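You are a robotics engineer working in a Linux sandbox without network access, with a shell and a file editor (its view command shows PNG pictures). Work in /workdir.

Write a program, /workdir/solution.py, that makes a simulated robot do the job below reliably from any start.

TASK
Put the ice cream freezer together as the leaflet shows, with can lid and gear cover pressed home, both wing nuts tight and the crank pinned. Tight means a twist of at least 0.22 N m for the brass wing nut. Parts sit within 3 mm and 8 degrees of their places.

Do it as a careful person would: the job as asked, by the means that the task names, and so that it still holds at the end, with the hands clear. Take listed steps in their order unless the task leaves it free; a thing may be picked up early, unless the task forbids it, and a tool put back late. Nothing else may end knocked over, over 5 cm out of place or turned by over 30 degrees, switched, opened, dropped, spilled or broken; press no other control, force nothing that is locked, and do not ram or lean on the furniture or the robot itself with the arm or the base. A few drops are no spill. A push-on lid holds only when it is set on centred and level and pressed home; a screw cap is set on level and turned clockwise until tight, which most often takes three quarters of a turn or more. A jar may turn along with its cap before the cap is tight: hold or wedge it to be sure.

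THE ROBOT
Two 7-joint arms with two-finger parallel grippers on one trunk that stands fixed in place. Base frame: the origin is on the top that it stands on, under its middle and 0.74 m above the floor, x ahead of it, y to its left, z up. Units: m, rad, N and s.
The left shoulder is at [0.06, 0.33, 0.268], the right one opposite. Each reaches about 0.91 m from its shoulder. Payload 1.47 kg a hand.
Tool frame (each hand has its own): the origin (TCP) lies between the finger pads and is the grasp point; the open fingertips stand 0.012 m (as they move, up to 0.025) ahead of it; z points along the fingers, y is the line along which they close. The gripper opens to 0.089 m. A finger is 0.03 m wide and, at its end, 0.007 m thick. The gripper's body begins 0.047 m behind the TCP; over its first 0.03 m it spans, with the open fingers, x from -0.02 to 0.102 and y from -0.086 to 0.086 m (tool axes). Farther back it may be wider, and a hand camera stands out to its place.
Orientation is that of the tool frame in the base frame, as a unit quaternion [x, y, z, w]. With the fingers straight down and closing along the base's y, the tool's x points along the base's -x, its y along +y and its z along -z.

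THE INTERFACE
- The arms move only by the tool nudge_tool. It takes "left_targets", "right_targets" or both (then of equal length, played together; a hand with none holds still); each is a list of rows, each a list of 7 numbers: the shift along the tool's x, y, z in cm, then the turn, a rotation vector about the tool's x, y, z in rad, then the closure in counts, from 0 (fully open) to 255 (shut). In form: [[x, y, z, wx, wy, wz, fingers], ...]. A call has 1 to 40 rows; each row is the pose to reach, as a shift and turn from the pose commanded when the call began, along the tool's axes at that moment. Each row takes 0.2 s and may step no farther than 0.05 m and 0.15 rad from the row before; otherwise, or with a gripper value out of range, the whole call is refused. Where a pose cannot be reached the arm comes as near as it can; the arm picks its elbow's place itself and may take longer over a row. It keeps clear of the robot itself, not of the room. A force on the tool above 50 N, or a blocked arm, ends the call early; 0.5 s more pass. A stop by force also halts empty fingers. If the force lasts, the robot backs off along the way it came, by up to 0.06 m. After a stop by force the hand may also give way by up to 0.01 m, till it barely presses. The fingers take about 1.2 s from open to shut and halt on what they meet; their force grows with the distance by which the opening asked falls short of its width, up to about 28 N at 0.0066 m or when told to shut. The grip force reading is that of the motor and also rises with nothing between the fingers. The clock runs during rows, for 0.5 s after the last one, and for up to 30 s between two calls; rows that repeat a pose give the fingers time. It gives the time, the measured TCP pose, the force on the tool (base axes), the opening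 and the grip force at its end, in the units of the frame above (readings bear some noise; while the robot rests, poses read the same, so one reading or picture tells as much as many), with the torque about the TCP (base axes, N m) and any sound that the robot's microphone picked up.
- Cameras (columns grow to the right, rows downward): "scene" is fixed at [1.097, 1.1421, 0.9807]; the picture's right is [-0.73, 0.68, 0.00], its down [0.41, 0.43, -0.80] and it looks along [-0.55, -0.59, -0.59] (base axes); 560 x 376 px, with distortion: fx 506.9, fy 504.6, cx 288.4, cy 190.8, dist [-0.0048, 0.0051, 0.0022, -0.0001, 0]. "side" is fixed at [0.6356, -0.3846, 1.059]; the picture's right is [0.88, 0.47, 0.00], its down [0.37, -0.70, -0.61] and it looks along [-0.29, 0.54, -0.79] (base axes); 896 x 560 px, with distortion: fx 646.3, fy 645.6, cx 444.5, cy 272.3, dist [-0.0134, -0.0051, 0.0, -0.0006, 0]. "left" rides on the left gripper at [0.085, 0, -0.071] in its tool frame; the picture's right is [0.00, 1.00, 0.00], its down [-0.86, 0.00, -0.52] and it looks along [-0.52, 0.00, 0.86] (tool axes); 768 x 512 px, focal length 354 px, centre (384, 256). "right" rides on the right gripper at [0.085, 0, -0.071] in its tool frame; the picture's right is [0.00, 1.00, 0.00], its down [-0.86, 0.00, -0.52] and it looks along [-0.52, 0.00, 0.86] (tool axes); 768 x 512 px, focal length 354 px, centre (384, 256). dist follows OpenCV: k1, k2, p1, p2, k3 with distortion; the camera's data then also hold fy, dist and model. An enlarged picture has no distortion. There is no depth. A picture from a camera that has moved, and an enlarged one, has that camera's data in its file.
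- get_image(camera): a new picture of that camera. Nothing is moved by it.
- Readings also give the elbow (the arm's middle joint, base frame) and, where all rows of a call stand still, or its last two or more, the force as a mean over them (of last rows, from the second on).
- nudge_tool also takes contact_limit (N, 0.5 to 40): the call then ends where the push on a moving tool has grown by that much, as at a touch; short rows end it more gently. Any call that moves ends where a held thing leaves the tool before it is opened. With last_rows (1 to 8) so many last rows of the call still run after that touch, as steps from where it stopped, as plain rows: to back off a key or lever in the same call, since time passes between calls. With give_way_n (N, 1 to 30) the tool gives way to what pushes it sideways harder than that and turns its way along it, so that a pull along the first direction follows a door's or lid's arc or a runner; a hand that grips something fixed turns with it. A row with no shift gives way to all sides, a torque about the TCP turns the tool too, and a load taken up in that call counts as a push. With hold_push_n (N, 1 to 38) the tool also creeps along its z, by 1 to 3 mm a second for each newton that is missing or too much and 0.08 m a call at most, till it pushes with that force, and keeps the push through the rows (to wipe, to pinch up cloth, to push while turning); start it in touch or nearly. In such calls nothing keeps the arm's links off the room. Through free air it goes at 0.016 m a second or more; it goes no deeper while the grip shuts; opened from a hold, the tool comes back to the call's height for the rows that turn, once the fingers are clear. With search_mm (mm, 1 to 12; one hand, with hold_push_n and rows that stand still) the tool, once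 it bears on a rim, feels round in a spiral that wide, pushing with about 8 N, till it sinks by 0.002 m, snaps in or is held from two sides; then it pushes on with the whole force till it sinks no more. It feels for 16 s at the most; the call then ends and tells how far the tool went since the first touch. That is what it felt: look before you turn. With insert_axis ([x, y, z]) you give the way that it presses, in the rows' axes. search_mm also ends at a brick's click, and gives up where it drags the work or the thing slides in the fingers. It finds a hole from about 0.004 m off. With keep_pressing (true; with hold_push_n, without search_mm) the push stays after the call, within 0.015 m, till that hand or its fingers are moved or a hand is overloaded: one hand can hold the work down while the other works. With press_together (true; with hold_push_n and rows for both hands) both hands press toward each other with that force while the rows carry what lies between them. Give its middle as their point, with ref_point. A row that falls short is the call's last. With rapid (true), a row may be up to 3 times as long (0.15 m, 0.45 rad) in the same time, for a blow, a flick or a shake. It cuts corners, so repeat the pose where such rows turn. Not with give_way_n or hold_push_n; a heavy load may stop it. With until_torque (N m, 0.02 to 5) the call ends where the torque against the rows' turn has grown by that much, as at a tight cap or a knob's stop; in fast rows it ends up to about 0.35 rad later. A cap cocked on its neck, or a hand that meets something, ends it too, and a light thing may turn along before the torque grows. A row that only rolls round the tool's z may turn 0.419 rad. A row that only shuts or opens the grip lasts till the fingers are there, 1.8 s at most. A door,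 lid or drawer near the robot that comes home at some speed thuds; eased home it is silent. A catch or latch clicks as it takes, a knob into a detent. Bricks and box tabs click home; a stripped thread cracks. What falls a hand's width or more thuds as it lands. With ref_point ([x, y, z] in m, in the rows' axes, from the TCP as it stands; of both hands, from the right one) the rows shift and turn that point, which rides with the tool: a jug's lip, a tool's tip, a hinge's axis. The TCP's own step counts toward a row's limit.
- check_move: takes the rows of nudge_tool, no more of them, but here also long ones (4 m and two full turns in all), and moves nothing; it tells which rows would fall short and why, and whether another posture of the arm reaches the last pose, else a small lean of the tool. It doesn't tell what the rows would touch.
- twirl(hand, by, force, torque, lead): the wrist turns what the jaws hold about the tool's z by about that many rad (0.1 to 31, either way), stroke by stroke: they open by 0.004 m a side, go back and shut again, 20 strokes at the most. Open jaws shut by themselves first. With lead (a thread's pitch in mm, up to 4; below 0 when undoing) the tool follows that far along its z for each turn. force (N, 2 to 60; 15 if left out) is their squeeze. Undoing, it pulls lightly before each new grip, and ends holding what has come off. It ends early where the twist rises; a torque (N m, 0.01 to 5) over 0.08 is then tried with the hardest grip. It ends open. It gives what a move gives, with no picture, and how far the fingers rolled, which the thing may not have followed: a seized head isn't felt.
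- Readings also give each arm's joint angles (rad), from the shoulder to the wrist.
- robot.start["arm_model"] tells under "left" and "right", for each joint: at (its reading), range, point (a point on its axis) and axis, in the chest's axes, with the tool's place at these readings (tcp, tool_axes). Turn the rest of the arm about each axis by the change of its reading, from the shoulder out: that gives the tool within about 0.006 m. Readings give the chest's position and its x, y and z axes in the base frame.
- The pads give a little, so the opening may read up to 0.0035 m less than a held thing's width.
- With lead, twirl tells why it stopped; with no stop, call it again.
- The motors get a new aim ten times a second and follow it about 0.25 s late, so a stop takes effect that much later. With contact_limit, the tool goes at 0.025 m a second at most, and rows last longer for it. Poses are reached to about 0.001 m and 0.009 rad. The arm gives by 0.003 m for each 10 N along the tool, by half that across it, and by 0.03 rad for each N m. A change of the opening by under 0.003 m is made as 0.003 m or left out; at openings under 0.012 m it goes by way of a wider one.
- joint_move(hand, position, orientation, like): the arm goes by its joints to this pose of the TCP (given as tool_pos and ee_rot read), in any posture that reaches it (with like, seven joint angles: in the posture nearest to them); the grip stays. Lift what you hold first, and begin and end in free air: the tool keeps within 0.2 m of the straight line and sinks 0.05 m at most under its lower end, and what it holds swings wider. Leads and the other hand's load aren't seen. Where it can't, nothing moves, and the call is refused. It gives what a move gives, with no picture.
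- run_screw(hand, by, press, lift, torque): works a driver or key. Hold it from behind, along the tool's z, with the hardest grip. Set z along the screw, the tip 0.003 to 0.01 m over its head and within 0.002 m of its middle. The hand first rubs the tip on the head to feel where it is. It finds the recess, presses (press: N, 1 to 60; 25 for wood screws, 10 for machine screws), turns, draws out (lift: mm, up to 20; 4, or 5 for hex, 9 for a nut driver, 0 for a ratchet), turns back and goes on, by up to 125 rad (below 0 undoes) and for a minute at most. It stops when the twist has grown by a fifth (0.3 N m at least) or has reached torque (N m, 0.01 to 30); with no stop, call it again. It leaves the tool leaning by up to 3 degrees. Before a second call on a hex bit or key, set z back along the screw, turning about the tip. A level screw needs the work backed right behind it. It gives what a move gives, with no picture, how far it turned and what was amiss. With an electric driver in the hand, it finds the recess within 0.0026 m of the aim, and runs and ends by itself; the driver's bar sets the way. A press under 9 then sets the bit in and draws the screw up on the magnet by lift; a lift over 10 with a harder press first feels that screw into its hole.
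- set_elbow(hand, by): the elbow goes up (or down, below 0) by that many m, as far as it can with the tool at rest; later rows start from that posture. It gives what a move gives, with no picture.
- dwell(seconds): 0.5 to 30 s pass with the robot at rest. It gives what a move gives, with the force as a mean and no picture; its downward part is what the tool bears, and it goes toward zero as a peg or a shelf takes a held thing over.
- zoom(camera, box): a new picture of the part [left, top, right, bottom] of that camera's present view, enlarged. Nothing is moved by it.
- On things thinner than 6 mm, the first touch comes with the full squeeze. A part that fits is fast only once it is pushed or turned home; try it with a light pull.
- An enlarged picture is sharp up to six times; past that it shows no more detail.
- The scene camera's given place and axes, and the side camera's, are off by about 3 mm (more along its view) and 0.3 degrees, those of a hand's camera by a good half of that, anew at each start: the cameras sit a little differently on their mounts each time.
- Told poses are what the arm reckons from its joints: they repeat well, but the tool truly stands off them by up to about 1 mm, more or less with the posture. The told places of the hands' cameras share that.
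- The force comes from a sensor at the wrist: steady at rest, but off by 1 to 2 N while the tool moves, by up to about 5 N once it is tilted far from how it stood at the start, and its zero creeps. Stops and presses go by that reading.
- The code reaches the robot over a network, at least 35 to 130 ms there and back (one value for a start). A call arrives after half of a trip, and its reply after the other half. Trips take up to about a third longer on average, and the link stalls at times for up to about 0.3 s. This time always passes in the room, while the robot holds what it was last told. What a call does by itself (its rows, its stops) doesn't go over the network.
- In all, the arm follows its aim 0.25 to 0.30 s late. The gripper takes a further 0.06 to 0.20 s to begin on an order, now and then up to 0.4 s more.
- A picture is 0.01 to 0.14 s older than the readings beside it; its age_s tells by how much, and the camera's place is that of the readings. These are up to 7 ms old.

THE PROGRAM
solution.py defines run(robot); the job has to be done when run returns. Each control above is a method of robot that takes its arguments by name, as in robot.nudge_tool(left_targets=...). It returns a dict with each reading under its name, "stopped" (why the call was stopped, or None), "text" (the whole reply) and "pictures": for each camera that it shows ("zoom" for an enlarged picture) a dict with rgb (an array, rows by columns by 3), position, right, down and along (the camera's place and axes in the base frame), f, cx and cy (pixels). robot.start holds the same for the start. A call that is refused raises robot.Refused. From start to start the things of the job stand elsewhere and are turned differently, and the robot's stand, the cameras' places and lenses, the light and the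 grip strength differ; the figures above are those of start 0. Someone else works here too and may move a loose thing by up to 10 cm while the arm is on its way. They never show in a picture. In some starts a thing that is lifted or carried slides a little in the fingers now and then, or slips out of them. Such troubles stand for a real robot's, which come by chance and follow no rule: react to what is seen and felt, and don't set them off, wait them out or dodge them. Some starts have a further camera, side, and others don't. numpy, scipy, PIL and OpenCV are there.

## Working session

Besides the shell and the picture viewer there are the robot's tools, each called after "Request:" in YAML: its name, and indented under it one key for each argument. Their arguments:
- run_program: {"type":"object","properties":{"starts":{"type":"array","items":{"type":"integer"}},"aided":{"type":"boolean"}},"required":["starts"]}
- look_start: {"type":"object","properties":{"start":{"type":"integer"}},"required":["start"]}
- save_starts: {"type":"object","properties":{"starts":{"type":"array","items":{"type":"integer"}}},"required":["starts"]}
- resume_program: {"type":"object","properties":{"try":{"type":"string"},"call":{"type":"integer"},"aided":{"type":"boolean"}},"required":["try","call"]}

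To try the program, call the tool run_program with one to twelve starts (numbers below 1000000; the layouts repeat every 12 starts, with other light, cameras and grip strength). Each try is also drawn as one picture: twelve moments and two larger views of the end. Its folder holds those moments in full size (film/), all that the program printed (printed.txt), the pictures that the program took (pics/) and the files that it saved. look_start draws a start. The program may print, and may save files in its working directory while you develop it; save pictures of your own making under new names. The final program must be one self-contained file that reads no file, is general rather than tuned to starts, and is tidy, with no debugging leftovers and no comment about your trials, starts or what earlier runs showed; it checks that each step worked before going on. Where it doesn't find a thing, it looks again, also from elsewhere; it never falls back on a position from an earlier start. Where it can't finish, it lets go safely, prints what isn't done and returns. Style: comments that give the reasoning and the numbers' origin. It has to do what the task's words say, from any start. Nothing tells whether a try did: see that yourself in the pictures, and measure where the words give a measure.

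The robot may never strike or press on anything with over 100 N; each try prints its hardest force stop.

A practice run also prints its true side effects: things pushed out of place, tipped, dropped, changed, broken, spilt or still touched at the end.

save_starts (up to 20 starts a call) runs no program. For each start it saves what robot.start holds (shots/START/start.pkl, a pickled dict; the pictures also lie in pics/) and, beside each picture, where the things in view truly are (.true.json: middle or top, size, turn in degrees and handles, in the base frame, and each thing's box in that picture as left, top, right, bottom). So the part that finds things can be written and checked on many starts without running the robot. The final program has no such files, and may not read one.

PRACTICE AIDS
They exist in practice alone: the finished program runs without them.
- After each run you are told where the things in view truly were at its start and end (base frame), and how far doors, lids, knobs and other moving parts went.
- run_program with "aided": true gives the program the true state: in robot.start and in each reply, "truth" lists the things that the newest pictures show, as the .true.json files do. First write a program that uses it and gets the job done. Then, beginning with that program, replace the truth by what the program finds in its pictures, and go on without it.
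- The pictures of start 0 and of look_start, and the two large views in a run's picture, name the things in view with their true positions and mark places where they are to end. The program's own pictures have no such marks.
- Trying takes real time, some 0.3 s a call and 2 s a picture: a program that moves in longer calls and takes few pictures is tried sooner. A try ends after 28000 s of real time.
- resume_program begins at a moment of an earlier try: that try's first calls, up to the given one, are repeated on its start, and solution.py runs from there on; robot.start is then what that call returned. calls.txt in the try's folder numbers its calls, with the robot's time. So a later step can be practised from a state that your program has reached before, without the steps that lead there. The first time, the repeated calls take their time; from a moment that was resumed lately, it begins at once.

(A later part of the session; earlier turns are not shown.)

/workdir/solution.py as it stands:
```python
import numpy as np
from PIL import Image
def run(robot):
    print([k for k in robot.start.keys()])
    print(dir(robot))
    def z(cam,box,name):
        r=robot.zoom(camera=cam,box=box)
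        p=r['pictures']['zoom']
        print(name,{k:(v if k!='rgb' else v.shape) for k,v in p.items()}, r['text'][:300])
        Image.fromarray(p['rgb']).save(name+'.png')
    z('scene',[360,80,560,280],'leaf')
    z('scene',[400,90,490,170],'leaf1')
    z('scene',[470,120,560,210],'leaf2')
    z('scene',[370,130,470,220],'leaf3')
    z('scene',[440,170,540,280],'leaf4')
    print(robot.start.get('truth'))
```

```bash
cd /workdir; ls -R runs | head -50; head -c 1500 runs/002_start6/printed.txt; cat runs/002_start6/calls.txt; python3 -c "
from PIL import Image
W=Image.new('RGB',(1120,750))
for i in range(4): W.paste(Image.open(f'runs/002_start6/leaf{i+1}.png'),((i%2)*560,(i//2)*375))
W.save('/tmp/a.png')"
```

```text
runs:
002_start6

runs/002_start6:
calls.txt
film
film.png
leaf.png
leaf1.png
leaf2.png
leaf3.png
leaf4.png
pics
printed.txt
solution.py

runs/002_start6/film:
00_0s.png
01_0s.png
02_0s.png
03_0s.png
04_0s.png
05_0s.png
06_1s.png
07_1s.png
08_1s.png
09_1s.png
10_1s.png
11_1s.png

runs/002_start6/pics:
000_left.json
000_left.png
000_right.json
000_right.png
000_scene.json
000_scene.png
000_side.json
000_side.png
001_zoom.json
001_zoom.png
002_zoom.json
002_zoom.png
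003_zoom.json
003_zoom.png
004_zoom.json
004_zoom.png
005_zoom.json
005_zoom.png
['stopped', 'text', 'time_s', 'left_tool_pos', 'left_ee_rot', 'left_wrist_force', 'left_ft_torque', 'left_width', 'left_grasp_force', 'left_joint angles', 'left_elbow', 'right_tool_pos', 'right_ee_rot', 'right_wrist_force', 'right_ft_torque', 'right_width', 'right_grasp_force', 'right_joint angles', 'right_elbow', 'chest position', 'chest axes', 'truth', 'pictures', 'arm_model']
['Refused', '__class__', '__copy__', '__deepcopy__', '__delattr__', '__dict__', '__dir__', '__doc__', '__eq__', '__firstlineno__', '__format__', '__ge__', '__getattr__', '__getattribute__', '__getstate__', '__gt__', '__hash__', '__init__', '__init_subclass__', '__le__', '__lt__', '__module__', '__ne__', '__new__', '__reduce__', '__reduce_ex__', '__repr__', '__setattr__', '__sizeof__', '__static_attributes__', '__str__', '__subclasshook__', '__weakref__', '_answer', '_n', 'start']
leaf {'position': array([1.2871, 0.244 , 0.7892]), 'right': array([-0.1524,  0.9883,  0.    ]), 'down': array([ 0.601 ,  0.0927, -0.7939]), 'along': array([-0.7846, -0.121 , -0.6081]), 'f': 843.7, 'cx': 21.4, 'cy': 208.6, 'age_s': 0.117, 'rgb': (375, 560, 3)} 1.86 times; it has an f, cx and cy of its own
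leaf1 {'position': array([1.2871, 0.244 , 0.7892]), 'right': array([-0.1524,  0.9883,  0.    ]), 'down': array([ 0.601 ,  0.0927, -0.7939]), 'along': array([-0.7846, -0.121 , -0.6081]), 'f': 2104.2, 'cx': -449.1, 'cy': 472.6, 'age_s': 0.08, 'rgb': (375, 560, 3)} 4.65 times; it has an f, cx and cy of its own
leaf2 {'position':1 0.2 s zoom
2 0.4 s zoom
3 0.7 s zoom
4 0.9 s zoom
5 1.2 s zoom
```

View /tmp/a.png

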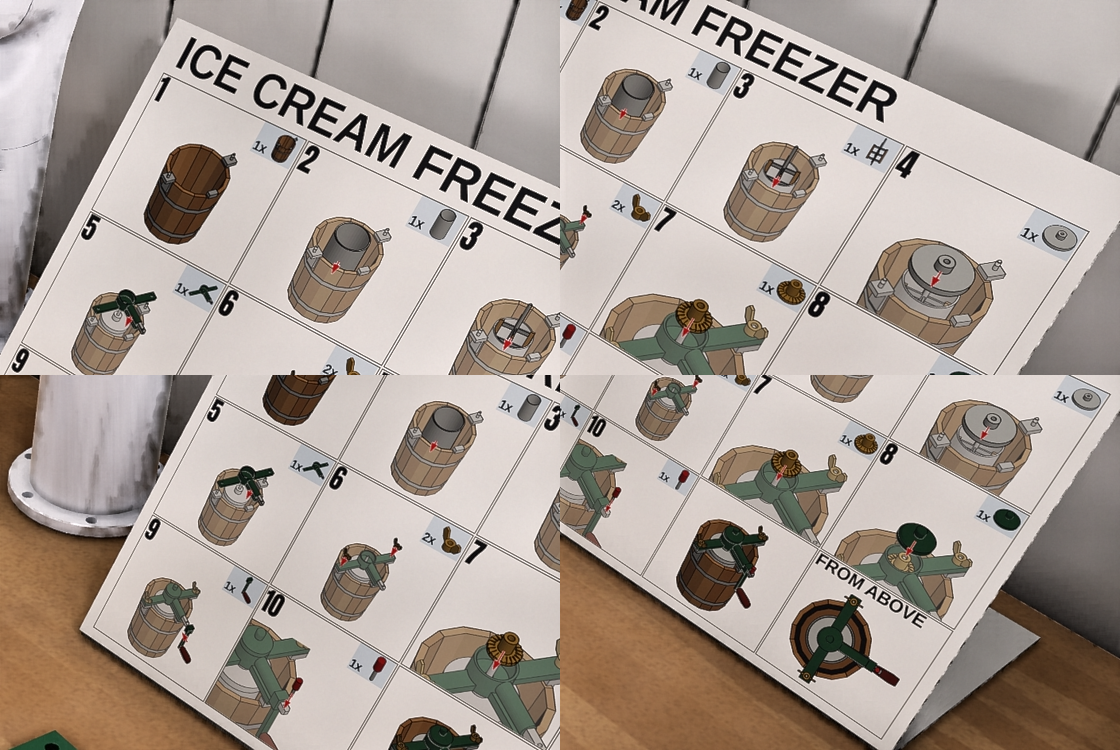

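```bash
mkdir -p /workdir/dev; cd /workdir; cat > dev/x0.py <<'E'
import numpy as np, json, pickle, time
from PIL import Image
from scipy.spatial.transform import Rotation as Rot
np.set_printoptions(precision=4,suppress=True,linewidth=160)
def Rz(a): return Rot.from_rotvec([0,0,a]).as_matrix()
def Ry(a): return Rot.from_rotvec([0,a,0]).as_matrix()
def Rx(a): return Rot.from_rotvec([a,0,0]).as_matrix()
DOWN=np.diag([-1.,1,-1])
CAMP=np.array([.085,0,-.071]); CAMA=np.arctan2(.5175,.8557)
def down(yaw): return Rz(yaw)@DOWN
class B:
    def __init__(s,robot):
        s.r=robot; s.last=robot.start; s.g={h:(0 if s.last[h+'_width']>0.085 else 255) for h in('left','right')}; s.truth=robot.start.get('truth')
    def call(s,n,**k):
        r=getattr(s.r,n)(**k)
        if 'left_tool_pos' in r: s.last=r
        if r.get('truth'): s.truth=r['truth']
        return r
    def pose(s,h): return np.array(s.last[h+'_tool_pos']),Rot.from_quat(s.last[h+'_ee_rot']).as_matrix()
    def rows(s,h,p,R,g,step=.045,rs=.14):
        p0,R0=s.pose(h)
        d=R0.T@(np.asarray(p)-p0); w=Rot.from_matrix(R0.T@R).as_rotvec()
        n=max(1,int(np.ceil(max(np.linalg.norm(d)/step,np.linalg.norm(w)/rs))))
        return [[*(d*100*k/n),*(w*k/n),g] for k in range(1,n+1)]
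    def go(s,h,p=None,R=None,g=None,step=.045,rs=.14,v=False,**k):
        p0,R0=s.pose(h)
        if p is None: p=p0
        if R is None: R=R0
        if g is not None: s.g[h]=g
        while True:
            rows=s.rows(h,p,R,s.g[h],step,rs)
            r=s.call('nudge_tool',**{h+'_targets':[[float(x) for x in q] for q in rows[:40]]},**k)
            if len(rows)<=40 or r['stopped']: break
        p1,R1=s.pose(h)
        e=np.linalg.norm(p1-p); 
        if v or r['stopped'] or e>.003: print('go',h,np.array(p),'->',p1,'rot err',Rot.from_matrix(R1@R.T).as_rotvec(),'stop',r['stopped'],'F',r[h+'_wrist_force'],'T',r[h+'_ft_torque'],'w',r[h+'_width'],r[h+'_grasp_force'],'|',s.extra(r))
        return r
    def extra(s,r):
        return ' / '.join(l for l in r['text'].split('\n') if not l.startswith(('left_','right_','chest','time_s')))
    def jm(s,h,p,R,**k):
        try:
            r=s.call('joint_move',hand=h,position=[float(x) for x in p],orientation=[float(x) for x in Rot.from_matrix(R).as_quat()],**k)
            print('jm',h,np.array(p),r['stopped'],r[h+'_joint angles'],s.extra(r))
            return r
        except s.r.Refused as e:
            print('jm refused',p,e); return None
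    def save(s,pic,name):
        Image.fromarray(pic['rgb']).save(name+'.png')
        json.dump({**{k:(v.tolist() if hasattr(v,'tolist') else v) for k,v in pic.items() if k!='rgb'},'state':{k:v for k,v in s.last.items() if k.startswith(('left_','right_'))}},open(name+'.json','w'))
    def shot(s,cam,name):
        r=s.call('get_image',camera=cam); s.save(r['pictures'][cam],name); return r['pictures'][cam]
    def zoom(s,cam,box,name):
        r=s.call('zoom',camera=cam,box=[int(round(x)) for x in box]); s.save(r['pictures']['zoom'],name); return r['pictures']['zoom']
    def view(s,h,t,dist,yaw,pitch=0):
        # camera looks at t from dist; pitch 0 = straight down, CAMA = fingers straight down
        R=down(yaw)@Ry(CAMA-pitch)
        a=R@np.array([-np.sin(CAMA),0,np.cos(CAMA)])
        return np.asarray(t)-a*dist-R@CAMP,R
    def zat(s,cam,t,rad,name):
        if cam in('left','right'):
            p,R=s.pose(cam); c=p+R@CAMP; M=R@np.array([[0,1,0],[-np.cos(CAMA),0,-np.sin(CAMA)],[-np.sin(CAMA),0,np.cos(CAMA)]]).T
            f,cx,cy,W,H=353.5,384,256,768,512
        else:
            P=s.r.start['pictures'].get(cam) or s.call('get_image',camera=cam)['pictures'][cam]; c=P['position']; M=np.array([P['right'],P['down'],P['along']]).T; f,cx,cy=P['f'],P['cx'],P['cy']; H,W=P['rgb'].shape[:2]
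        q=M.T@(np.asarray(t)-c); u=cx+f*q[0]/q[2]; v=cy+f*q[1]/q[2]; r=min(f*rad/q[2],H/2-1)
        u=np.clip(u,1.5*r,W-1.5*r); v=np.clip(v,r,H-r)
        return s.zoom(cam,[max(0,u-1.5*r),v-r,min(W,u+1.5*r),v+r],name)
    def T(s,name,i=0):
        return [t for t in s.truth if t['name']==name][i]
E
cat dev/x0.py - > solution.py <<'E'
def run(robot):
    b=B(robot); tr=list(b.truth); T={t['name']:t for t in tr}
    h='left'
    b.go(h,[.4,.3,.45],down(0),v=True)
    # leaflet
    L=np.array(T['leaflet']['centre'])
    p,R=b.view(h,L,.40,np.radians(135),np.radians(50)); print(p)
    b.jm(h,p,R); b.shot(h,'leaf')
    for i in range(3):
        for j in range(3):
            b.zoom(h,[170+i*130,90+j*100,170+i*130+180,90+j*100+120],f'leaf_{j}{i}')
    for n in ['gear cover','crank pin','bevel gear','freezer crank','gear frame','ice cream tub']:
        t=T[n]; c=np.array(t['centre']); rad=max(t['size'])*.6
        for k,(yaw,pit) in enumerate([(0,0),(.7,.8),(-.7,.8)]):
            p,R=b.view(h,c,.24 if rad<.1 else .36,yaw,pit)
            p0,_=b.pose(h)
            if n=='ice cream tub' or k==0: b.go(h,[p0[0],p0[1],max(p0[2],.3)])
            b.go(h,p,R)
            b.zat(h,c,rad,n.replace(' ','_')+f'_{k}')
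E
```

```text
(no output)
```

Request:
run_program:
  starts: [9]
  aided: true

```text
start 9: the program ran to its end; ended at 61 s after 56 calls; force stops 1, the hardest at 79 N; side effects: none; picture: runs/003_start9/film.png
truly, at the start (base frame, m): ice cream tub middle [0.467, 0.173, 0.11], turned 48.0 degrees; cream can middle [0.238, 0.233, 0.078], turned 130.0 degrees; ice cream dasher middle [0.339, -0.077, 0.032], turned -132.0 degrees; gear frame middle [0.585, 0.352, 0.016], turned 45.0 degrees; bevel gear middle [0.76, 0.518, 0.013], turned 117.0 degrees; freezer crank middle [0.688, 0.286, 0.013], turned 49.0 degrees; crank pin middle [0.67, 0.446, 0.02], turned 57.0 degrees; cream can lid middle [0.219, 0.045, 0.014], turned 127.0 degrees; brass wing nut middle [0.529, 0.006, 0.009], turned -175.0 degrees; brass wing nut middle [0.473, -0.067, 0.009], turned 118.0 degrees; gear cover middle [0.634, 0.589, 0.018], turned 0.0 degrees; leaflet middle [0.363, 0.657, 0.133], turned 45.0 degrees
truly, at the end (base frame, m): ice cream tub middle [0.447, 0.176, 0.11], turned 58.0 degrees; cream can middle [0.238, 0.233, 0.078], turned 130.0 degrees; ice cream dasher middle [0.339, -0.077, 0.032], turned -132.0 degrees; gear frame middle [0.585, 0.352, 0.016], turned 45.0 degrees; bevel gear middle [0.76, 0.518, 0.013], turned 117.0 degrees; freezer crank middle [0.688, 0.286, 0.013], turned 49.0 degrees; crank pin middle [0.67, 0.446, 0.02], turned 57.0 degrees; cream can lid middle [0.219, 0.045, 0.014], turned 127.0 degrees; brass wing nut middle [0.529, 0.006, 0.009], turned -175.0 degrees; brass wing nut middle [0.473, -0.067, 0.009], turned 118.0 degrees; gear cover middle [0.634, 0.589, 0.018], turned 0.0 degrees
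| left hand out of reach, approached as far as the arm can: row 3 (row 3: joint 7 at its end (1 is at the shoulder); short by 0.044 m and 0.0 rad) / left joints allow a turn about the tool's z of: [0.0, -6.109] / the left forearm leant on something, up to 17 N / hardest press of base, trunk or arm so far: 55 N / stops so far: 5
go left [0.621  0.352  0.2713] -> [0.62   0.3488 0.2633] rot err [-0.0338 -0.1059 -0.0841] stop None F [0.0, 0.2, -0.3] T [-0.02, 0.03, 0.02] w 0.0887 0.0 | left hand out of reach, approached as far as the arm can: row 8 (row 8: joint 7 at its end (1 is at the shoulder); short by 0.009 m and 0.14 rad) / left joints allow a turn about the tool's z of: [0.0, -6.109] / hardest press of base, trunk or arm so far: 55 N / stops so far: 5
go left [0.4641 0.4538 0.2197] -> [0.4642 0.2554 0.2183] rot err [0.004  0.0006 1.3593] stop stopped in row 2 (left hand): the arm was blocked (upper arm on something outside); the commanded pose is now the measured one F [0.1, -0.2, -0.2] T [0.03, 0.02, 0.0] w 0.0887 0.0 | left joints allow a turn about the tool's z of: [1.745, -4.887] / the left upper arm leant on something, up to 38 N / hardest press of base, trunk or arm so far: 55 N / stops so far: 6 / stopped in row 2 (left hand): the arm was blocked (upper arm on something outside); the commanded pose is now the measured one
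go left [0.3461 0.0712 0.3137] -> [0.3955 0.1034 0.3296] rot err [-0.0866  0.2335 -0.2107] stop None F [0.0, 0.0, 0.2] T [0.01, 0.0, 0.0] w 0.0887 0.1 | left hand out of reach, approached as far as the arm can: row 6 (row 6: the arm would meet the other arm; short by 0.012 m and 0.07 rad) / left joints allow a turn about the tool's z of: [2.094, -4.538] / hardest press of base, trunk or arm so far: 55 N / stops so far: 6
go left [0.3461 0.2748 0.3137] -> [0.383  0.1309 0.3305] rot err [0.1259 0.1773 1.0088] stop stopped in row 4 (left hand): the force on the tool passed its limit at 79 N (the readings are from after the stop) (hand on the other arm); the commanded pose is now the measured one F [1.0, -4.5, -0.1] T [0.36, 0.14, 0.31] w 0.0887 0.0 | left joints allow a turn about the tool's z of: [1.92, -0.873] / the left wrist leant on something, up to 19 N / hardest press of base, trunk or arm so far: 55 N / stops so far: 7, the hardest at 79 N / stopped in row 4 (left hand): the force on the tool passed its limit at 79 N (the readings are from after the stop) (hand on the other arm); the commanded pose is now the measured one
```

```bash
cd /workdir; cut -c1-420 runs/003_start9/printed.txt | head -30; cat > dev/mont.py <<'E'
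import sys
from PIL import Image
# usage: mont.py out cols width files...
out,cols,w=sys.argv[1],int(sys.argv[2]),int(sys.argv[3]); fs=sys.argv[4:]
ims=[Image.open(f).convert('RGB') for f in fs]
h=max(int(i.height*w/i.width) for i in ims)
W=Image.new('RGB',(cols*w,((len(ims)+cols-1)//cols)*h))
for k,i in enumerate(ims): W.paste(i.resize((w,int(i.height*w/i.width)),Image.LANCZOS),((k%cols)*w,(k//cols)*h))
W.save(out)
E
cd runs/003_start9; python3 ../../dev/mont.py /tmp/a.png 3 640 leaf_*.png; python3 ../../dev/mont.py /tmp/b.png 3 600 gear_cover*.png crank_pin*.png bevel*.png freezer*.png
```

```text
go left [0.4  0.3  0.45] -> [0.3995 0.3    0.45  ] rot err [0.002 0.002 0.   ] stop None F [0.1, -0.2, -0.4] T [0.03, 0.02, 0.01] w 0.0887 0.1 | left joints allow a turn about the tool's z of: [6.283, -0.698]
[0.5066 0.5134 0.3504]
jm left [0.5066 0.5134 0.3504] None [-0.471, 0.157, 0.255, 1.508, -0.316, 1.663, -1.002] 
go left [0.67   0.589  0.1533] -> [0.6118 0.5618 0.222 ] rot err [ 0.3528 -0.1487  0.7663] stop None F [-0.1, 0.1, -0.6] T [-0.02, 0.03, 0.01] w 0.0887 0.0 | left hand out of reach, approached as far as the arm can: row 12 (row 12: the arm is stretched; short by 0.006 m and 0.052 rad) / left joints allow a turn about the tool's z of: [0.349, -5.76]
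go left [0.579  0.6354 0.1381] -> [0.5774 0.5815 0.138 ] rot err [0.0198 0.0052 0.7606] stop stopped in row 7 (left hand): the arm was blocked (forearm on something outside); the commanded pose is now the measured one F [-0.1, 0.0, -0.2] T [0.0, -0.01, 0.0] w 0.0887 0.1 | left joints allow a turn about the tool's z of: [0.175, -6.283] / the left forearm leant on something, up to 100 N / hardest press of base, trunk o
go left [0.5774 0.5815 0.3   ] -> [0.5784 0.5803 0.1829] rot err [ 0.0191 -0.0013 -0.0077] stop stopped in row 3 (left hand): the arm was blocked (forearm on something outside); the commanded pose is now the measured one F [0.9, 0.7, -3.5] T [-0.06, 0.03, 0.0] w 0.0887 0.0 | left joints allow a turn about the tool's z of: [0.175, -6.283] / the left forearm leant on something, up to 57 N / hardest press of base, trunk
go left [0.706  0.446  0.1553] -> [0.5799 0.58   0.1834] rot err [ 0.0601 -0.7702  0.0322] stop stopped in row 2 (left hand): the arm was blocked; the commanded pose is now the measured one F [0.2, 0.0, -0.2] T [0.0, 0.04, 0.01] w 0.0887 0.1 | left joints allow a turn about the tool's z of: [0.175, -6.283] / the left forearm leant on something, up to 35 N / hardest press of base, trunk or arm so far: 55 N / stops so 
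go left [0.615  0.4924 0.1401] -> [0.6161 0.4541 0.1416] rot err [ 0.0097 -0.0095  0.542 ] stop stopped in row 9 (left hand): the arm was blocked (forearm on something outside); the commanded pose is now the measured one F [0.2, 0.1, 0.1] T [-0.02, 0.03, -0.01] w 0.0887 0.0 | left hand out of reach, approached as far as the arm can: row 9 (row 9: joint 7 at its end (1 is at the shoulder); short by 0.004 m and 0.07 ra
go left [0.796  0.518  0.1483] -> [0.688  0.4792 0.2389] rot err [-0.0319 -0.4814 -0.0918] stop None F [0.1, -0.3, 0.3] T [0.02, 0.01, 0.01] w 0.0887 0.1 | left hand out of reach, approached as far as the arm can: row 3 (row 3: joint 7 at its end (1 is at the shoulder); short by 0.024 m and 0.087 rad) / left joints allow a turn about the tool's z of: [0.0, -6.109] / hardest press of base, trunk or arm so far: 55 N / 
go left [0.705  0.5644 0.1331] -> [0.7045 0.5298 0.1331] rot err [0.0055 0.0051 0.5329] stop stopped in row 8 (left hand): the arm was blocked (forearm on something outside); the commanded pose is now the measured one F [0.6, -1.6, 2.5] T [0.13, 0.14, 0.04] w 0.0887 0.2 | left hand out of reach, approached as far as the arm can: row 7 (row 7: joint 7 at its end (1 is at the shoulder); short by 0.006 m and 0.105 rad) 
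go left [0.7045 0.5298 0.3   ] -> [0.7039 0.5302 0.2074] rot err [-0.0003  0.002   0.0039] stop None F [0.0, -0.2, -0.1] T [0.02, 0.01, -0.01] w 0.0887 0.1 | left hand out of reach, approached as far as the arm can: row 2 (row 2: joint 7 at its end (1 is at the shoulder); short by 0.007 m and 0.0 rad) / left joints allow a turn about the tool's z of: [0.0, -6.109] / hardest press of base, trunk or arm so far: 55 N / 
go left [0.724  0.286  0.1483] -> [0.7136 0.4021 0.1762] rot err [-0.0302 -0.3715 -0.0709] stop None F [0.4, 0.6, -0.2] T [-0.06, 0.06, 0.01] w 0.0887 0.0 | left hand out of reach, approached as far as the arm can: row 4 (row 4: joint 7 at its end (1 is at the shoulder); short by 0.035 m and 0.122 rad) / left joints allow a turn about the tool's z of: [0.0, -6.109] / hardest press of base, trunk or arm so far: 55 N /
go left [0.633  0.2396 0.1331] -> [0.6365 0.2414 0.1431] rot err [-0.0412  0.0361  0.0047] stop None F [6.7, 6.3, 17.9] T [-1.39, 1.97, -0.17] w 0.0887 0.1 | left joints allow a turn about the tool's z of: [1.571, -4.538] / hardest press of base, trunk or arm so far: 55 N / stops so far: 5
go left [0.633  0.3324 0.1331] -> [0.6308 0.3263 0.1277] rot err [ 0.0404 -0.0453  0.0374] stop None F [0.0, -0.1, 0.3] T [0.02, 0.01, 0.0] w 0.0887 0.1 | left hand out of reach, approached as far as the arm can: row 11 (row 11: joint 7 at its end (1 is at the shoulder); short by 0.003 m and 0.052 rad) / left joints allow a turn about the tool's z of: [0.0, -6.109] / the left forearm leant on something, up to 16 N / 
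go left [0.6308 0.3263 0.3   ] -> [0.631  0.3291 0.2107] rot err [0.0045 0.0072 0.0155] stop None F [0.0, 0.0, 0.1] T [0.01, 0.01, 0.0] w 0.0887 0.0 | left hand out of reach, approached as far as the arm can: row 3 (row 3: joint 7 at its end (1 is at the shoulder); short by 0.044 m and 0.0 rad) / left joints allow a turn about the tool's z of: [0.0, -6.109] / the left forearm leant on something, up to 17 N / hardest 
go left [0.621  0.352  0.2713] -> [0.62   0.3488 0.2633] rot err [-0.0338 -0.1059 -0.0841] stop None F [0.0, 0.2, -0.3] T [-0.02, 0.03, 0.02] w 0.0887 0.0 | left hand out of reach, approached as far as the arm can: row 8 (row 8: joint 7 at its end (1 is at the shoulder); short by 0.009 m and 0.14 rad) / left joints allow a turn about the tool's z of: [0.0, -6.109] / hardest press of base, trunk or arm so far: 55 N / 
go left [0.4641 0.4538 0.2197] -> [0.4642 0.2554 0.2183] rot err [0.004  0.0006 1.3593] stop stopped in row 2 (left hand): the arm was blocked (upper arm on something outside); the commanded pose is now the measured one F [0.1, -0.2, -0.2] T [0.03, 0.02, 0.0] w 0.0887 0.0 | left joints allow a turn about the tool's z of: [1.745, -4.887] / the left upper arm leant on something, up to 38 N / hardest press of base, trun
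go left [0.3461 0.0712 0.3137] -> [0.3955 0.1034 0.3296] rot err [-0.0866  0.2335 -0.2107] stop None F [0.0, 0.0, 0.2] T [0.01, 0.0, 0.0] w 0.0887 0.1 | left hand out of reach, approached as far as the arm can: row 6 (row 6: the arm would meet the other arm; short by 0.012 m and 0.07 rad) / left joints allow a turn about the tool's z of: [2.094, -4.538] / hardest press of base, trunk or arm so far: 55 N / stops so fa
go left [0.3461 0.2748 0.3137] -> [0.383  0.1309 0.3305] rot err [0.1259 0.1773 1.0088] stop stopped in row 4 (left hand): the force on the tool passed its limit at 79 N (the readings are from after the stop) (hand on the other arm); the commanded pose is now the measured one F [1.0, -4.5, -0.1] T [0.36, 0.14, 0.31] w 0.0887 0.0 | left joints allow a turn about the tool's z of: [1.92, -0.873] / the left wrist leant o
```

View /tmp/a.png

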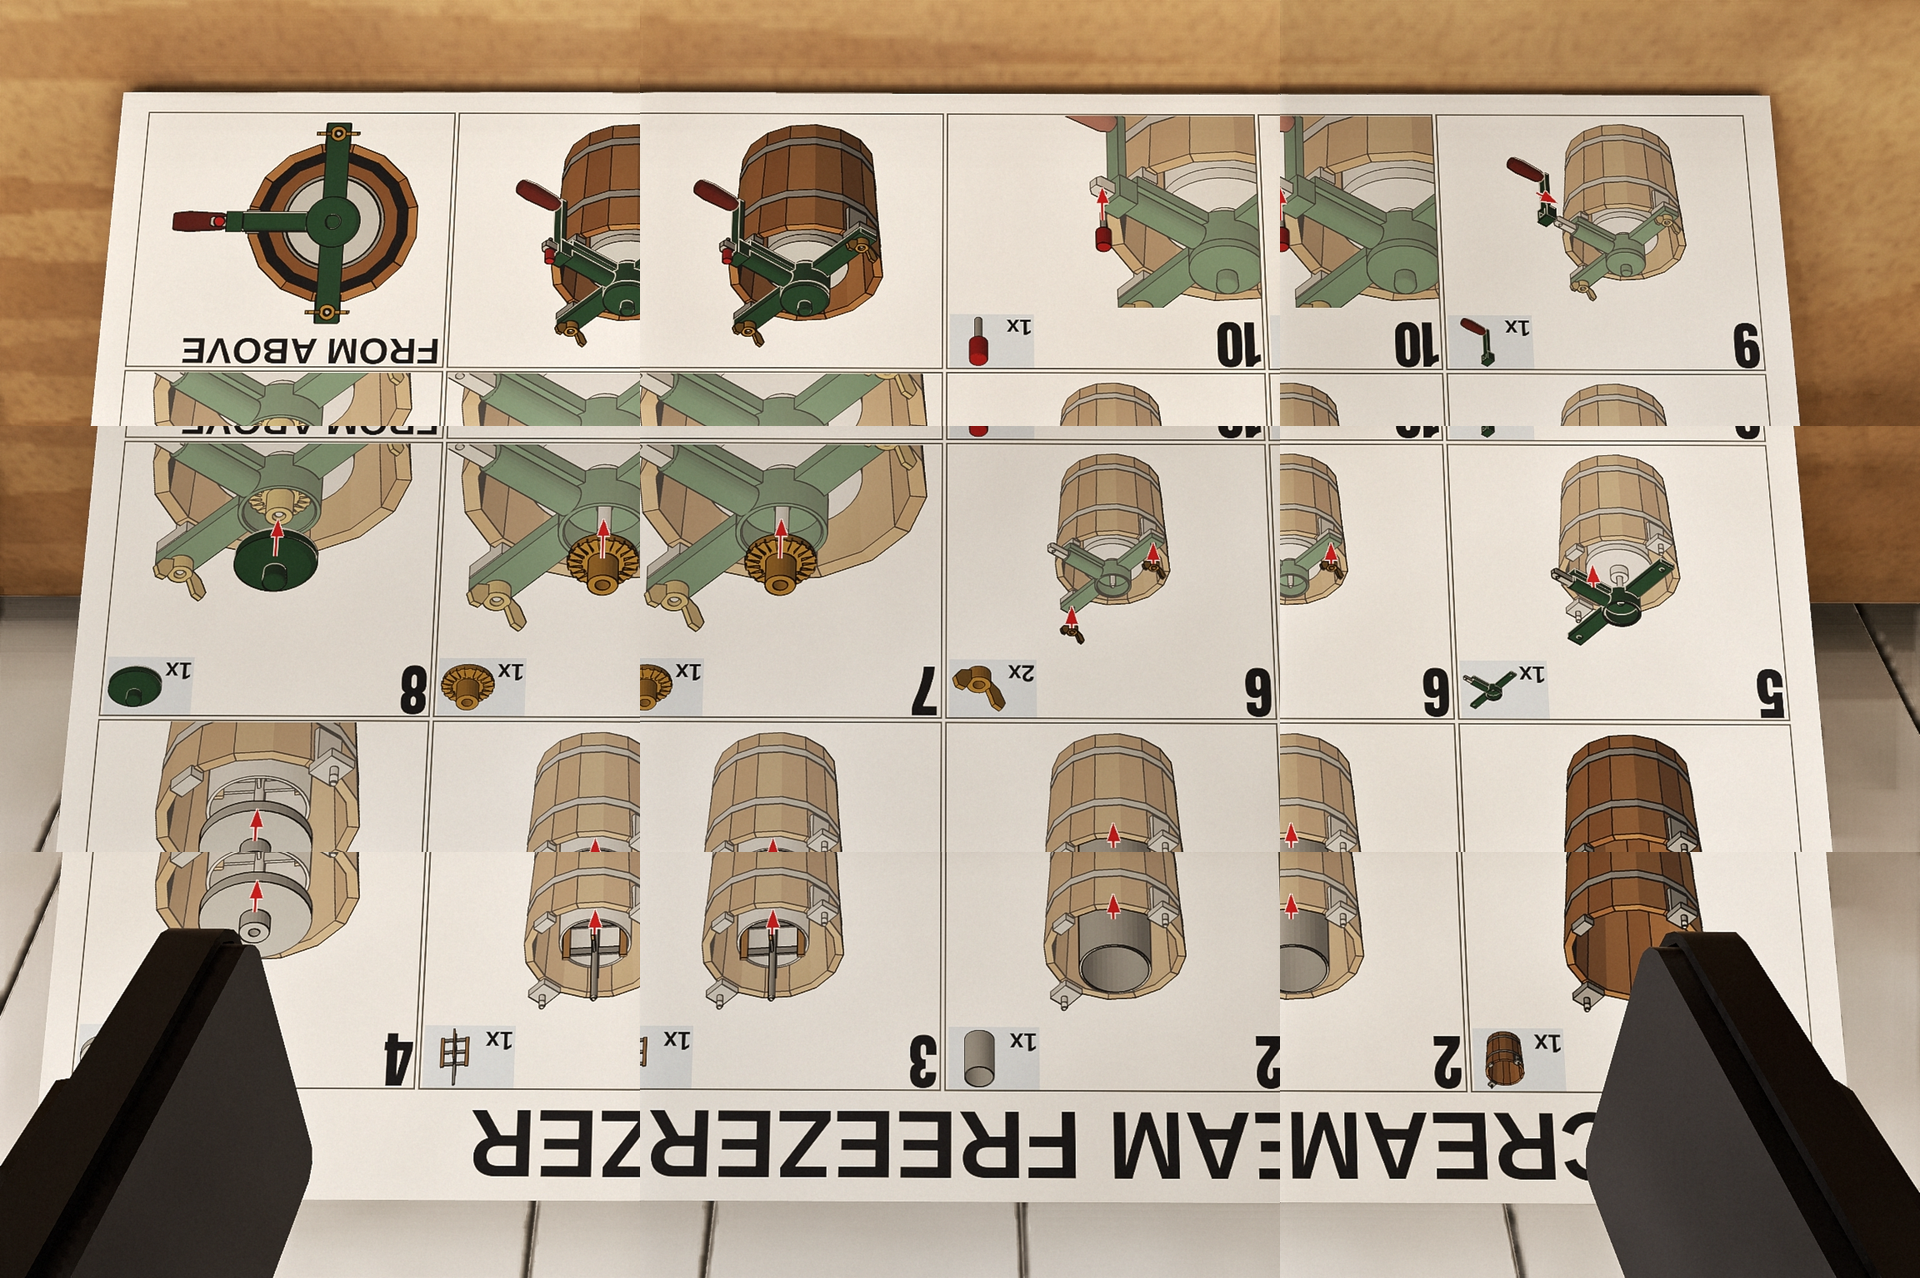

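View /tmp/b.png

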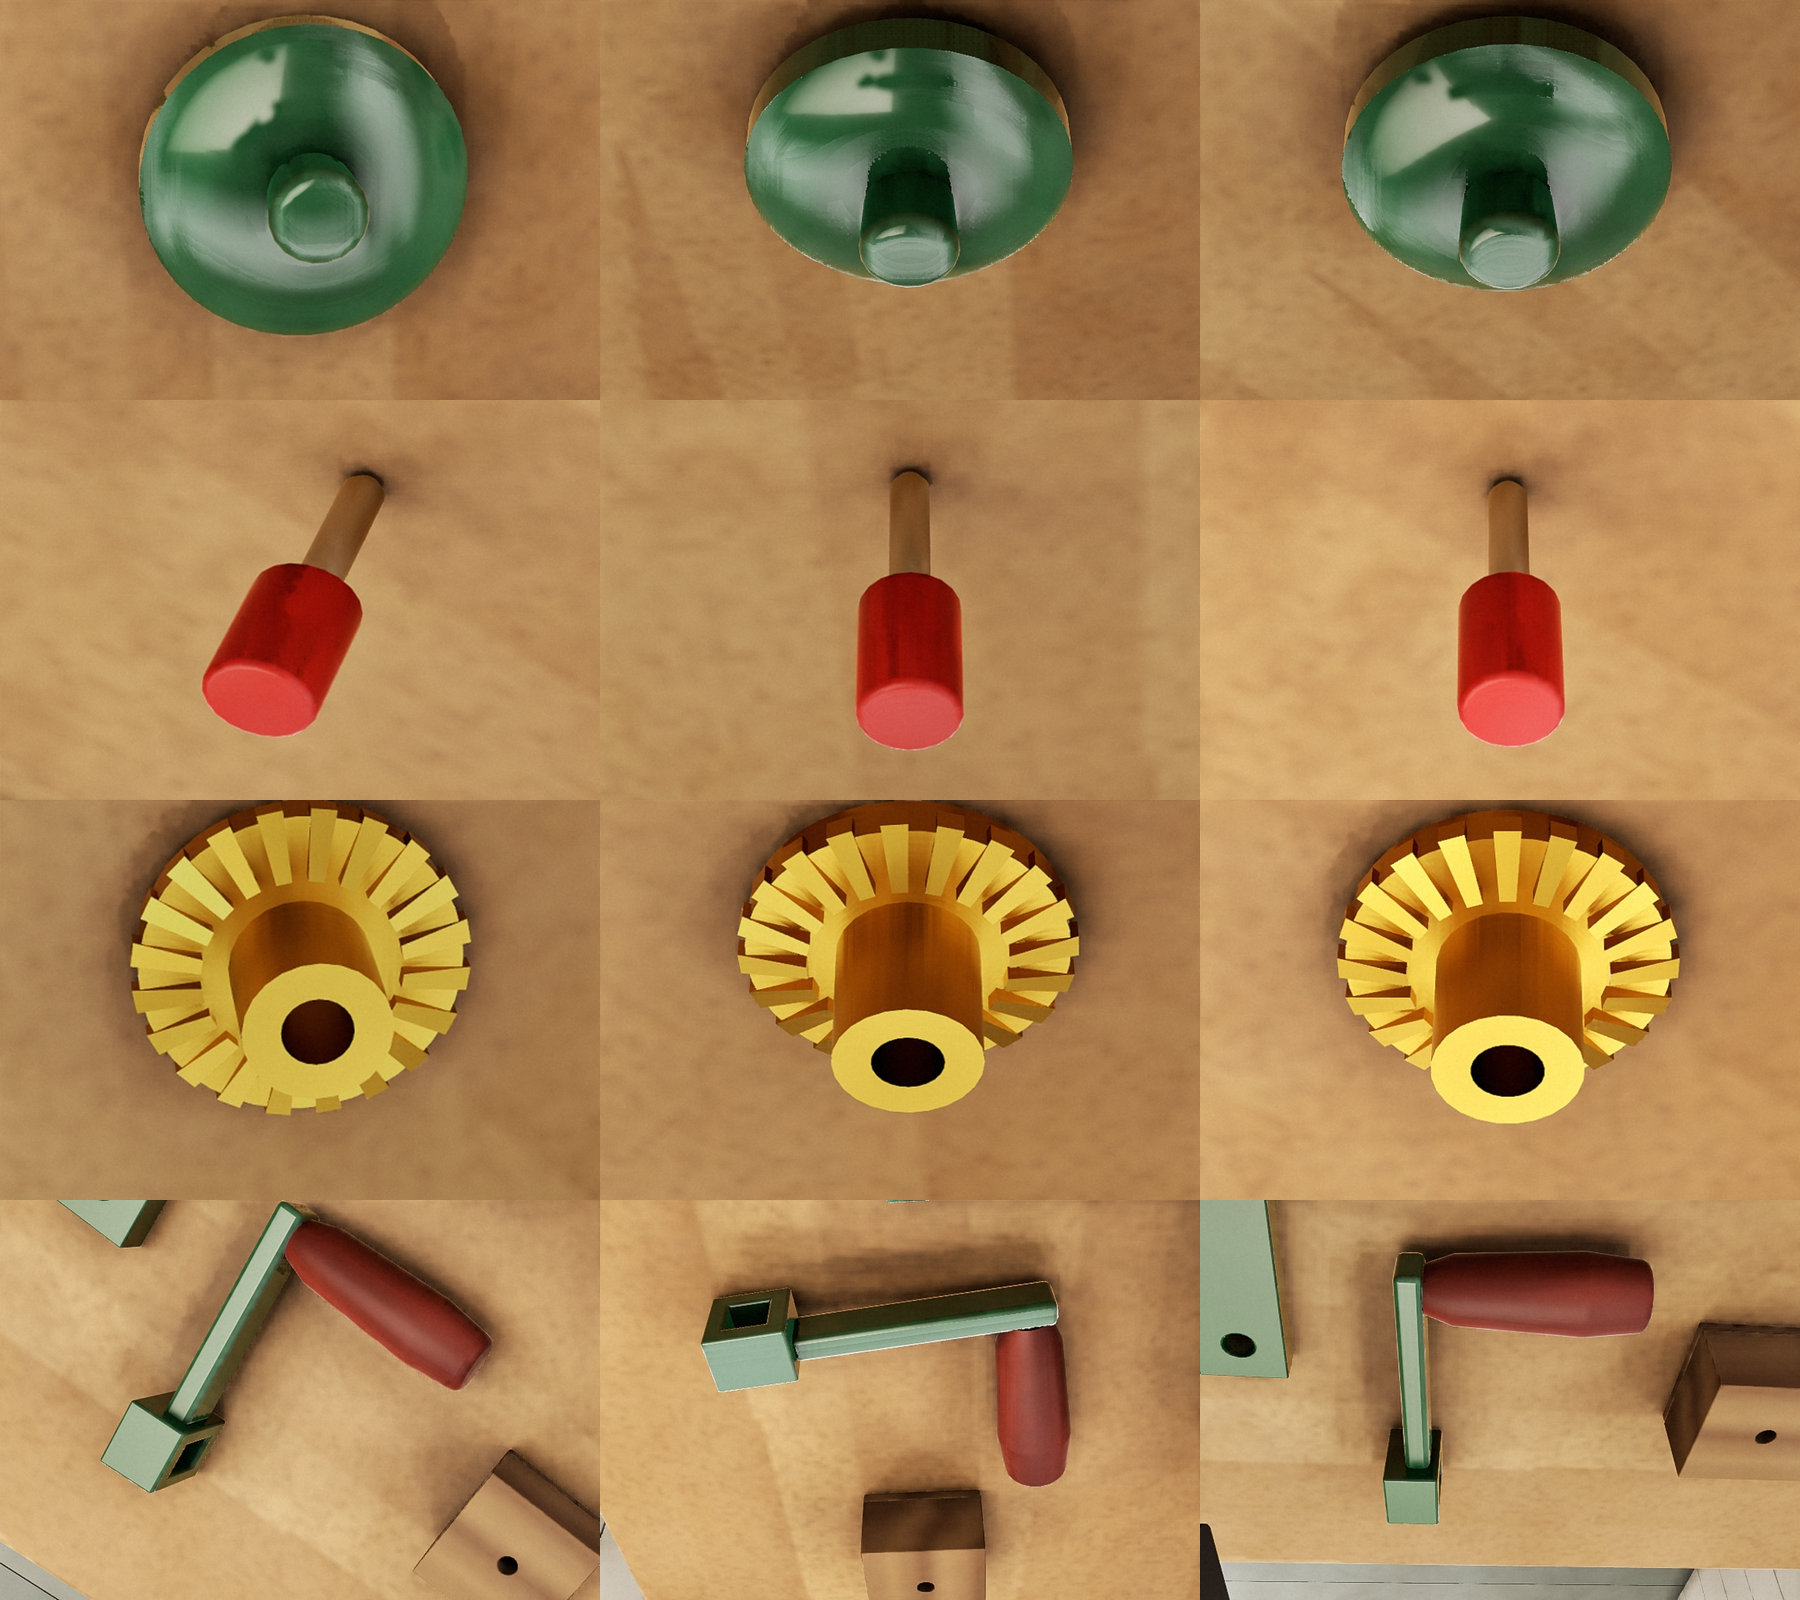

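Request:
save_starts:
  starts: [12,13,14,15,16,17,18,19,20,21,22,23,24,30,33,45,57,102,1001,5000]

```text
shots/12: start.pkl, pics/000_scene.true.json, pics/000_right.true.json, pics/000_left.true.json, pics/000_side.true.json
shots/13: start.pkl, pics/000_scene.true.json, pics/000_right.true.json, pics/000_left.true.json, pics/000_side.true.json
shots/14: start.pkl, pics/000_scene.true.json, pics/000_right.true.json, pics/000_left.true.json, pics/000_side.true.json
shots/15: start.pkl, pics/000_scene.true.json, pics/000_right.true.json, pics/000_left.true.json, pics/000_side.true.json
shots/16: start.pkl, pics/000_scene.true.json, pics/000_right.true.json, pics/000_left.true.json, pics/000_side.true.json
shots/17: start.pkl, pics/000_scene.true.json, pics/000_right.true.json, pics/000_left.true.json, pics/000_side.true.json
shots/18: start.pkl, pics/000_scene.true.json, pics/000_right.true.json, pics/000_left.true.json, pics/000_side.true.json
shots/19: start.pkl, pics/000_scene.true.json, pics/000_right.true.json, pics/000_left.true.json, pics/000_side.true.json
shots/20: start.pkl, pics/000_scene.true.json, pics/000_right.true.json, pics/000_left.true.json, pics/000_side.true.json
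shots/21: start.pkl, pics/000_scene.true.json, pics/000_right.true.json, pics/000_left.true.json, pics/000_side.true.json
shots/22: start.pkl, pics/000_scene.true.json, pics/000_right.true.json, pics/000_left.true.json, pics/000_side.true.json
shots/23: start.pkl, pics/000_scene.true.json, pics/000_right.true.json, pics/000_left.true.json, pics/000_side.true.json
shots/24: start.pkl, pics/000_scene.true.json, pics/000_right.true.json, pics/000_left.true.json, pics/000_side.true.json
shots/30: start.pkl, pics/000_scene.true.json, pics/000_right.true.json, pics/000_left.true.json, pics/000_side.true.json
shots/33: start.pkl, pics/000_scene.true.json, pics/000_right.true.json, pics/000_left.true.json, pics/000_side.true.json
shots/45: start.pkl, pics/000_scene.true.json, pics/000_right.true.json, pics/000_left.true.json, pics/000_side.true.json
shots/57: start.pkl, pics/000_scene.true.json, pics/000_right.true.json, pics/000_left.true.json, pics/000_side.true.json
shots/102: start.pkl, pics/000_scene.true.json, pics/000_right.true.json, pics/000_left.true.json, pics/000_side.true.json
shots/1001: start.pkl, pics/000_scene.true.json, pics/000_right.true.json, pics/000_left.true.json, pics/000_side.true.json
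shots/5000: start.pkl, pics/000_scene.true.json, pics/000_right.true.json, pics/000_left.true.json, pics/000_side.true.json
```

```bash
cd /workdir; cat > /tmp/k.py <<'E'
import pickle,json,os,numpy as np
from scipy.spatial.transform import Rotation as Rot
np.set_printoptions(precision=4,suppress=True,linewidth=170)
for s in sorted(map(int,os.listdir('shots')),key=lambda s:(s%12,s)):
    d=pickle.load(open(f'shots/{s}/start.pkl','rb'))
    seen={}
    for c in d['pictures']:
        for t in json.load(open(f'shots/{s}/pics/000_{c}.true.json'))['things']: seen[t['name']]=t
    g=lambda n:(seen[n]['centre'][:2],seen[n]['yaw']) if n in seen else None
    print(s,s%12,g('ice cream tub'),g('crank pin'),d['left_tool_pos'],d['right_tool_pos'],len(d['pictures']),d['pictures']['scene']['position'].round(2),d['pictures']['left']['f'])
d=pickle.load(open(f'shots/0/start.pkl','rb'))
for h in('left','right'):
    m=d['arm_model'][h]; P=np.array(m['point']);A=np.array(m['axis']);q=np.array(m['at']);tcp=np.array(m['tcp']);T=np.array(m['tool_axes']).T
    for i in range(7):
        R=Rot.from_rotvec(-q[i]*A[i]/np.linalg.norm(A[i])).as_matrix()
        P[i+1:]=(P[i+1:]-P[i])@R.T+P[i];A[i+1:]=A[i+1:]@R.T;tcp=R@(tcp-P[i])+P[i];T=R@T
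    print(np.c_[P,A],tcp,T)
E
python3 /tmp/k.py
```

```text
0 0 ([0.242, 0.261], 90.0) ([0.186, 0.603], 10.0) [0.3636, 0.4788, 0.4034] [0.5496, -0.3299, 0.3573] 4 [1.1  1.14 0.98] 353.5
12 0 ([0.242, 0.261], 90.0) ([0.186, 0.603], 10.0) [0.343, 0.3951, 0.335] [0.4343, -0.3302, 0.3573] 4 [0.72 0.95 0.9 ] 353.5
24 0 ([0.242, 0.261], 90.0) ([0.186, 0.603], 10.0) [0.4503, 0.4907, 0.3918] [0.3268, -0.3307, 0.3572] 4 [ 0.85 -0.64  1.23] 353.5
1 1 ([0.251, 0.315], 90.0) ([0.175, 0.675], -75.0) [0.0681, 0.7308, 0.4084] [0.4335, -0.3301, 0.3566] 4 [1.02 1.02 1.19] 353.5
13 1 ([0.251, 0.315], 90.0) ([0.175, 0.675], -75.0) [0.071, 0.8461, 0.3232] [0.4338, -0.3301, 0.3571] 4 [0.99 0.81 0.89] 353.5
2 2 ([0.282, 0.266], 91.0) ([0.149, 0.633], -37.0) [0.3537, 0.5048, 0.3424] [0.3181, 0.0384, 0.4219] 4 [1.08 0.89 1.21] 353.5
14 2 ([0.282, 0.266], 91.0) ([0.149, 0.633], -37.0) [0.0683, 0.7304, 0.366] [0.3908, 0.0279, 0.3863] 4 [1.13 0.72 0.71] 353.5
3 3 ([0.275, 0.259], 86.0) ([0.165, 0.572], -59.0) [0.0683, 0.7302, 0.3161] [0.434, -0.3296, 0.317] 4 [0.68 0.85 1.11] 353.5
15 3 ([0.275, 0.259], 86.0) ([0.165, 0.572], -59.0) [0.3665, 0.3806, 0.3344] [0.5498, -0.3301, 0.3343] 4 [0.95 0.97 0.84] 353.5
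4 4 ([0.25, 0.247], 87.0) ([0.265, 0.645], -178.0) [0.3587, 0.4497, 0.3858] [0.3271, -0.33, 0.3567] 4 [1.49 1.17 1.31] 353.5
16 4 ([0.25, 0.247], 87.0) ([0.265, 0.645], -178.0) [0.0681, 0.7304, 0.3442] [0.5497, -0.3303, 0.3438] 4 [1.07 0.85 0.74] 353.5
5 5 ([0.269, 0.263], 88.0) ([0.167, 0.585], 32.0) [0.0682, 0.7305, 0.3255] [0.4339, -0.3301, 0.3259] 4 [1.11 1.07 1.11] 353.5
17 5 ([0.269, 0.263], 88.0) ([0.167, 0.585], 32.0) [0.0687, 0.7304, 0.326] [0.4335, -0.3299, 0.3271] 4 [0.72 0.93 0.97] 353.5
1001 5 ([0.269, 0.263], 88.0) ([0.167, 0.585], 32.0) [0.0679, 0.7302, 0.3441] [0.4337, -0.3299, 0.3445] 4 [0.51 0.86 1.1 ] 353.5
6 6 ([0.388, 0.039], 40.0) ([0.672, 0.308], -136.0) [0.3897, 0.2499, 0.3699] [0.327, -0.3297, 0.3572] 4 [1.29 0.24 0.79] 353.5
18 6 ([0.388, 0.039], 40.0) ([0.672, 0.308], -136.0) [0.4482, 0.2889, 0.3296] [0.5499, -0.33, 0.3298] 4 [1.05 0.33 1.  ] 353.5
30 6 ([0.388, 0.039], 40.0) ([0.672, 0.308], -136.0) [0.3961, 0.2997, 0.3983] [0.4337, -0.3302, 0.3568] 4 [1.08 0.37 0.97] 353.5
102 6 ([0.388, 0.039], 40.0) ([0.672, 0.308], -136.0) [0.4703, 0.254, 0.3711] [0.5497, -0.3302, 0.3571] 4 [1.13 0.25 0.97] 353.5
7 7 ([0.27, 0.251], 90.0) ([0.473, 0.339], -175.0) [0.0677, 0.7309, 0.3467] [0.5496, -0.3301, 0.3464] 4 [0.59 0.94 1.08] 353.5
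19 7 ([0.27, 0.251], 90.0) ([0.473, 0.339], -175.0) [0.0681, 0.7302, 0.365] [0.3271, -0.3301, 0.3566] 4 [ 0.74 -0.6   0.87] 353.5
8 8 ([0.257, 0.237], 87.0) ([0.419, 0.265], 90.0) [0.0681, 0.7308, 0.4232] [0.327, -0.3302, 0.3571] 4 [ 1.1  -0.23  1.39] 353.5
20 8 ([0.257, 0.237], 87.0) ([0.419, 0.265], 90.0) [0.0688, 0.7306, 0.3525] [0.5491, -0.3302, 0.3567] 4 [ 0.9  -0.12  1.13] 353.5
5000 8 ([0.257, 0.237], 87.0) ([0.419, 0.265], 90.0) [0.0683, 0.7302, 0.3656] [0.3271, -0.3306, 0.3572] 4 [ 0.92 -0.14  1.11] 353.5
9 9 ([0.467, 0.173], 48.0) ([0.67, 0.446], 57.0) [0.3878, 0.5102, 0.337] [0.3173, 0.0426, 0.4003] 4 [1.14 0.43 0.97] 353.5
21 9 ([0.467, 0.173], 48.0) ([0.67, 0.446], 57.0) [0.4304, 0.4811, 0.3563] [0.388, 0.0509, 0.3258] 4 [1.31 0.29 0.85] 353.5
33 9 ([0.467, 0.173], 48.0) ([0.67, 0.446], 57.0) [0.3483, 0.3988, 0.3401] [0.3181, 0.0341, 0.3783] 4 [1.44 0.24 1.22] 353.5
45 9 ([0.467, 0.173], 48.0) ([0.67, 0.446], 57.0) [0.3633, 0.4137, 0.3462] [0.3895, 0.0397, 0.3546] 4 [1.47 0.37 1.17] 353.5
57 9 ([0.467, 0.173], 48.0) ([0.67, 0.446], 57.0) [0.4231, 0.4782, 0.3391] [0.4621, -0.0257, 0.3902] 4 [1.11 0.29 1.03] 353.5
10 10 ([0.27, 0.251], 90.0) ([0.335, 0.642], 142.0) [0.0679, 0.7305, 0.3633] [0.3266, -0.3299, 0.3568] 4 [0.62 0.9  1.01] 353.5
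22 10 ([0.27, 0.251], 90.0) ([0.335, 0.642], 142.0) [0.0685, 0.7304, 0.3675] [0.327, -0.3299, 0.3568] 4 [0.73 0.87 0.99] 353.5
11 11 ([0.263, 0.249], 86.0) ([0.354, 0.674], 173.0) [0.0678, 0.7303, 0.3145] [0.5497, -0.3301, 0.3145] 4 [ 0.86 -0.45  0.97] 353.5
23 11 ([0.263, 0.248], 86.0) ([0.354, 0.674], 173.0) [0.3595, 0.4711, 0.3578] [0.4334, -0.3305, 0.3571] 4 [ 1.   -0.65  1.23] 353.5
[[ 0.06    0.33    0.      0.      0.     -1.    ]
 [ 0.06    0.33    0.      0.      1.      0.    ]
 [ 0.06    0.33    0.293   0.     -0.     -1.    ]
 [ 0.1125  0.33    0.293  -0.0001  1.      0.    ]
 [ 0.035   0.33    0.6356 -0.      0.0001 -1.    ]
 [ 0.035   0.33    0.6356 -0.      0.9999  0.0001]
 [-0.041   0.33    0.7326 -0.0001  0.0001 -1.    ]] [-0.041   0.33    0.8823] [[-1.      0.0001  0.0001]
 [-0.0001 -1.     -0.0001]
 [ 0.0001 -0.0001  1.    ]]
[[ 0.06   -0.33    0.      0.      0.      1.    ]
 [ 0.06   -0.33    0.      0.      1.      0.    ]
 [ 0.0599 -0.33    0.293  -0.0001 -0.      1.    ]
 [ 0.1125 -0.3301  0.2931 -0.      1.      0.    ]
 [ 0.0349 -0.3301  0.6355 -0.0001 -0.0001  1.    ]
 [ 0.0349 -0.3301  0.6355 -0.0001  1.      0.0001]
 [-0.0412 -0.3301  0.7326 -0.0001 -0.0002  1.    ]] [-0.0412 -0.3302  0.8824] [[-1.      0.0001 -0.0001]
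 [-0.0001 -1.     -0.0002]
 [-0.0001 -0.0002  1.    ]]
```

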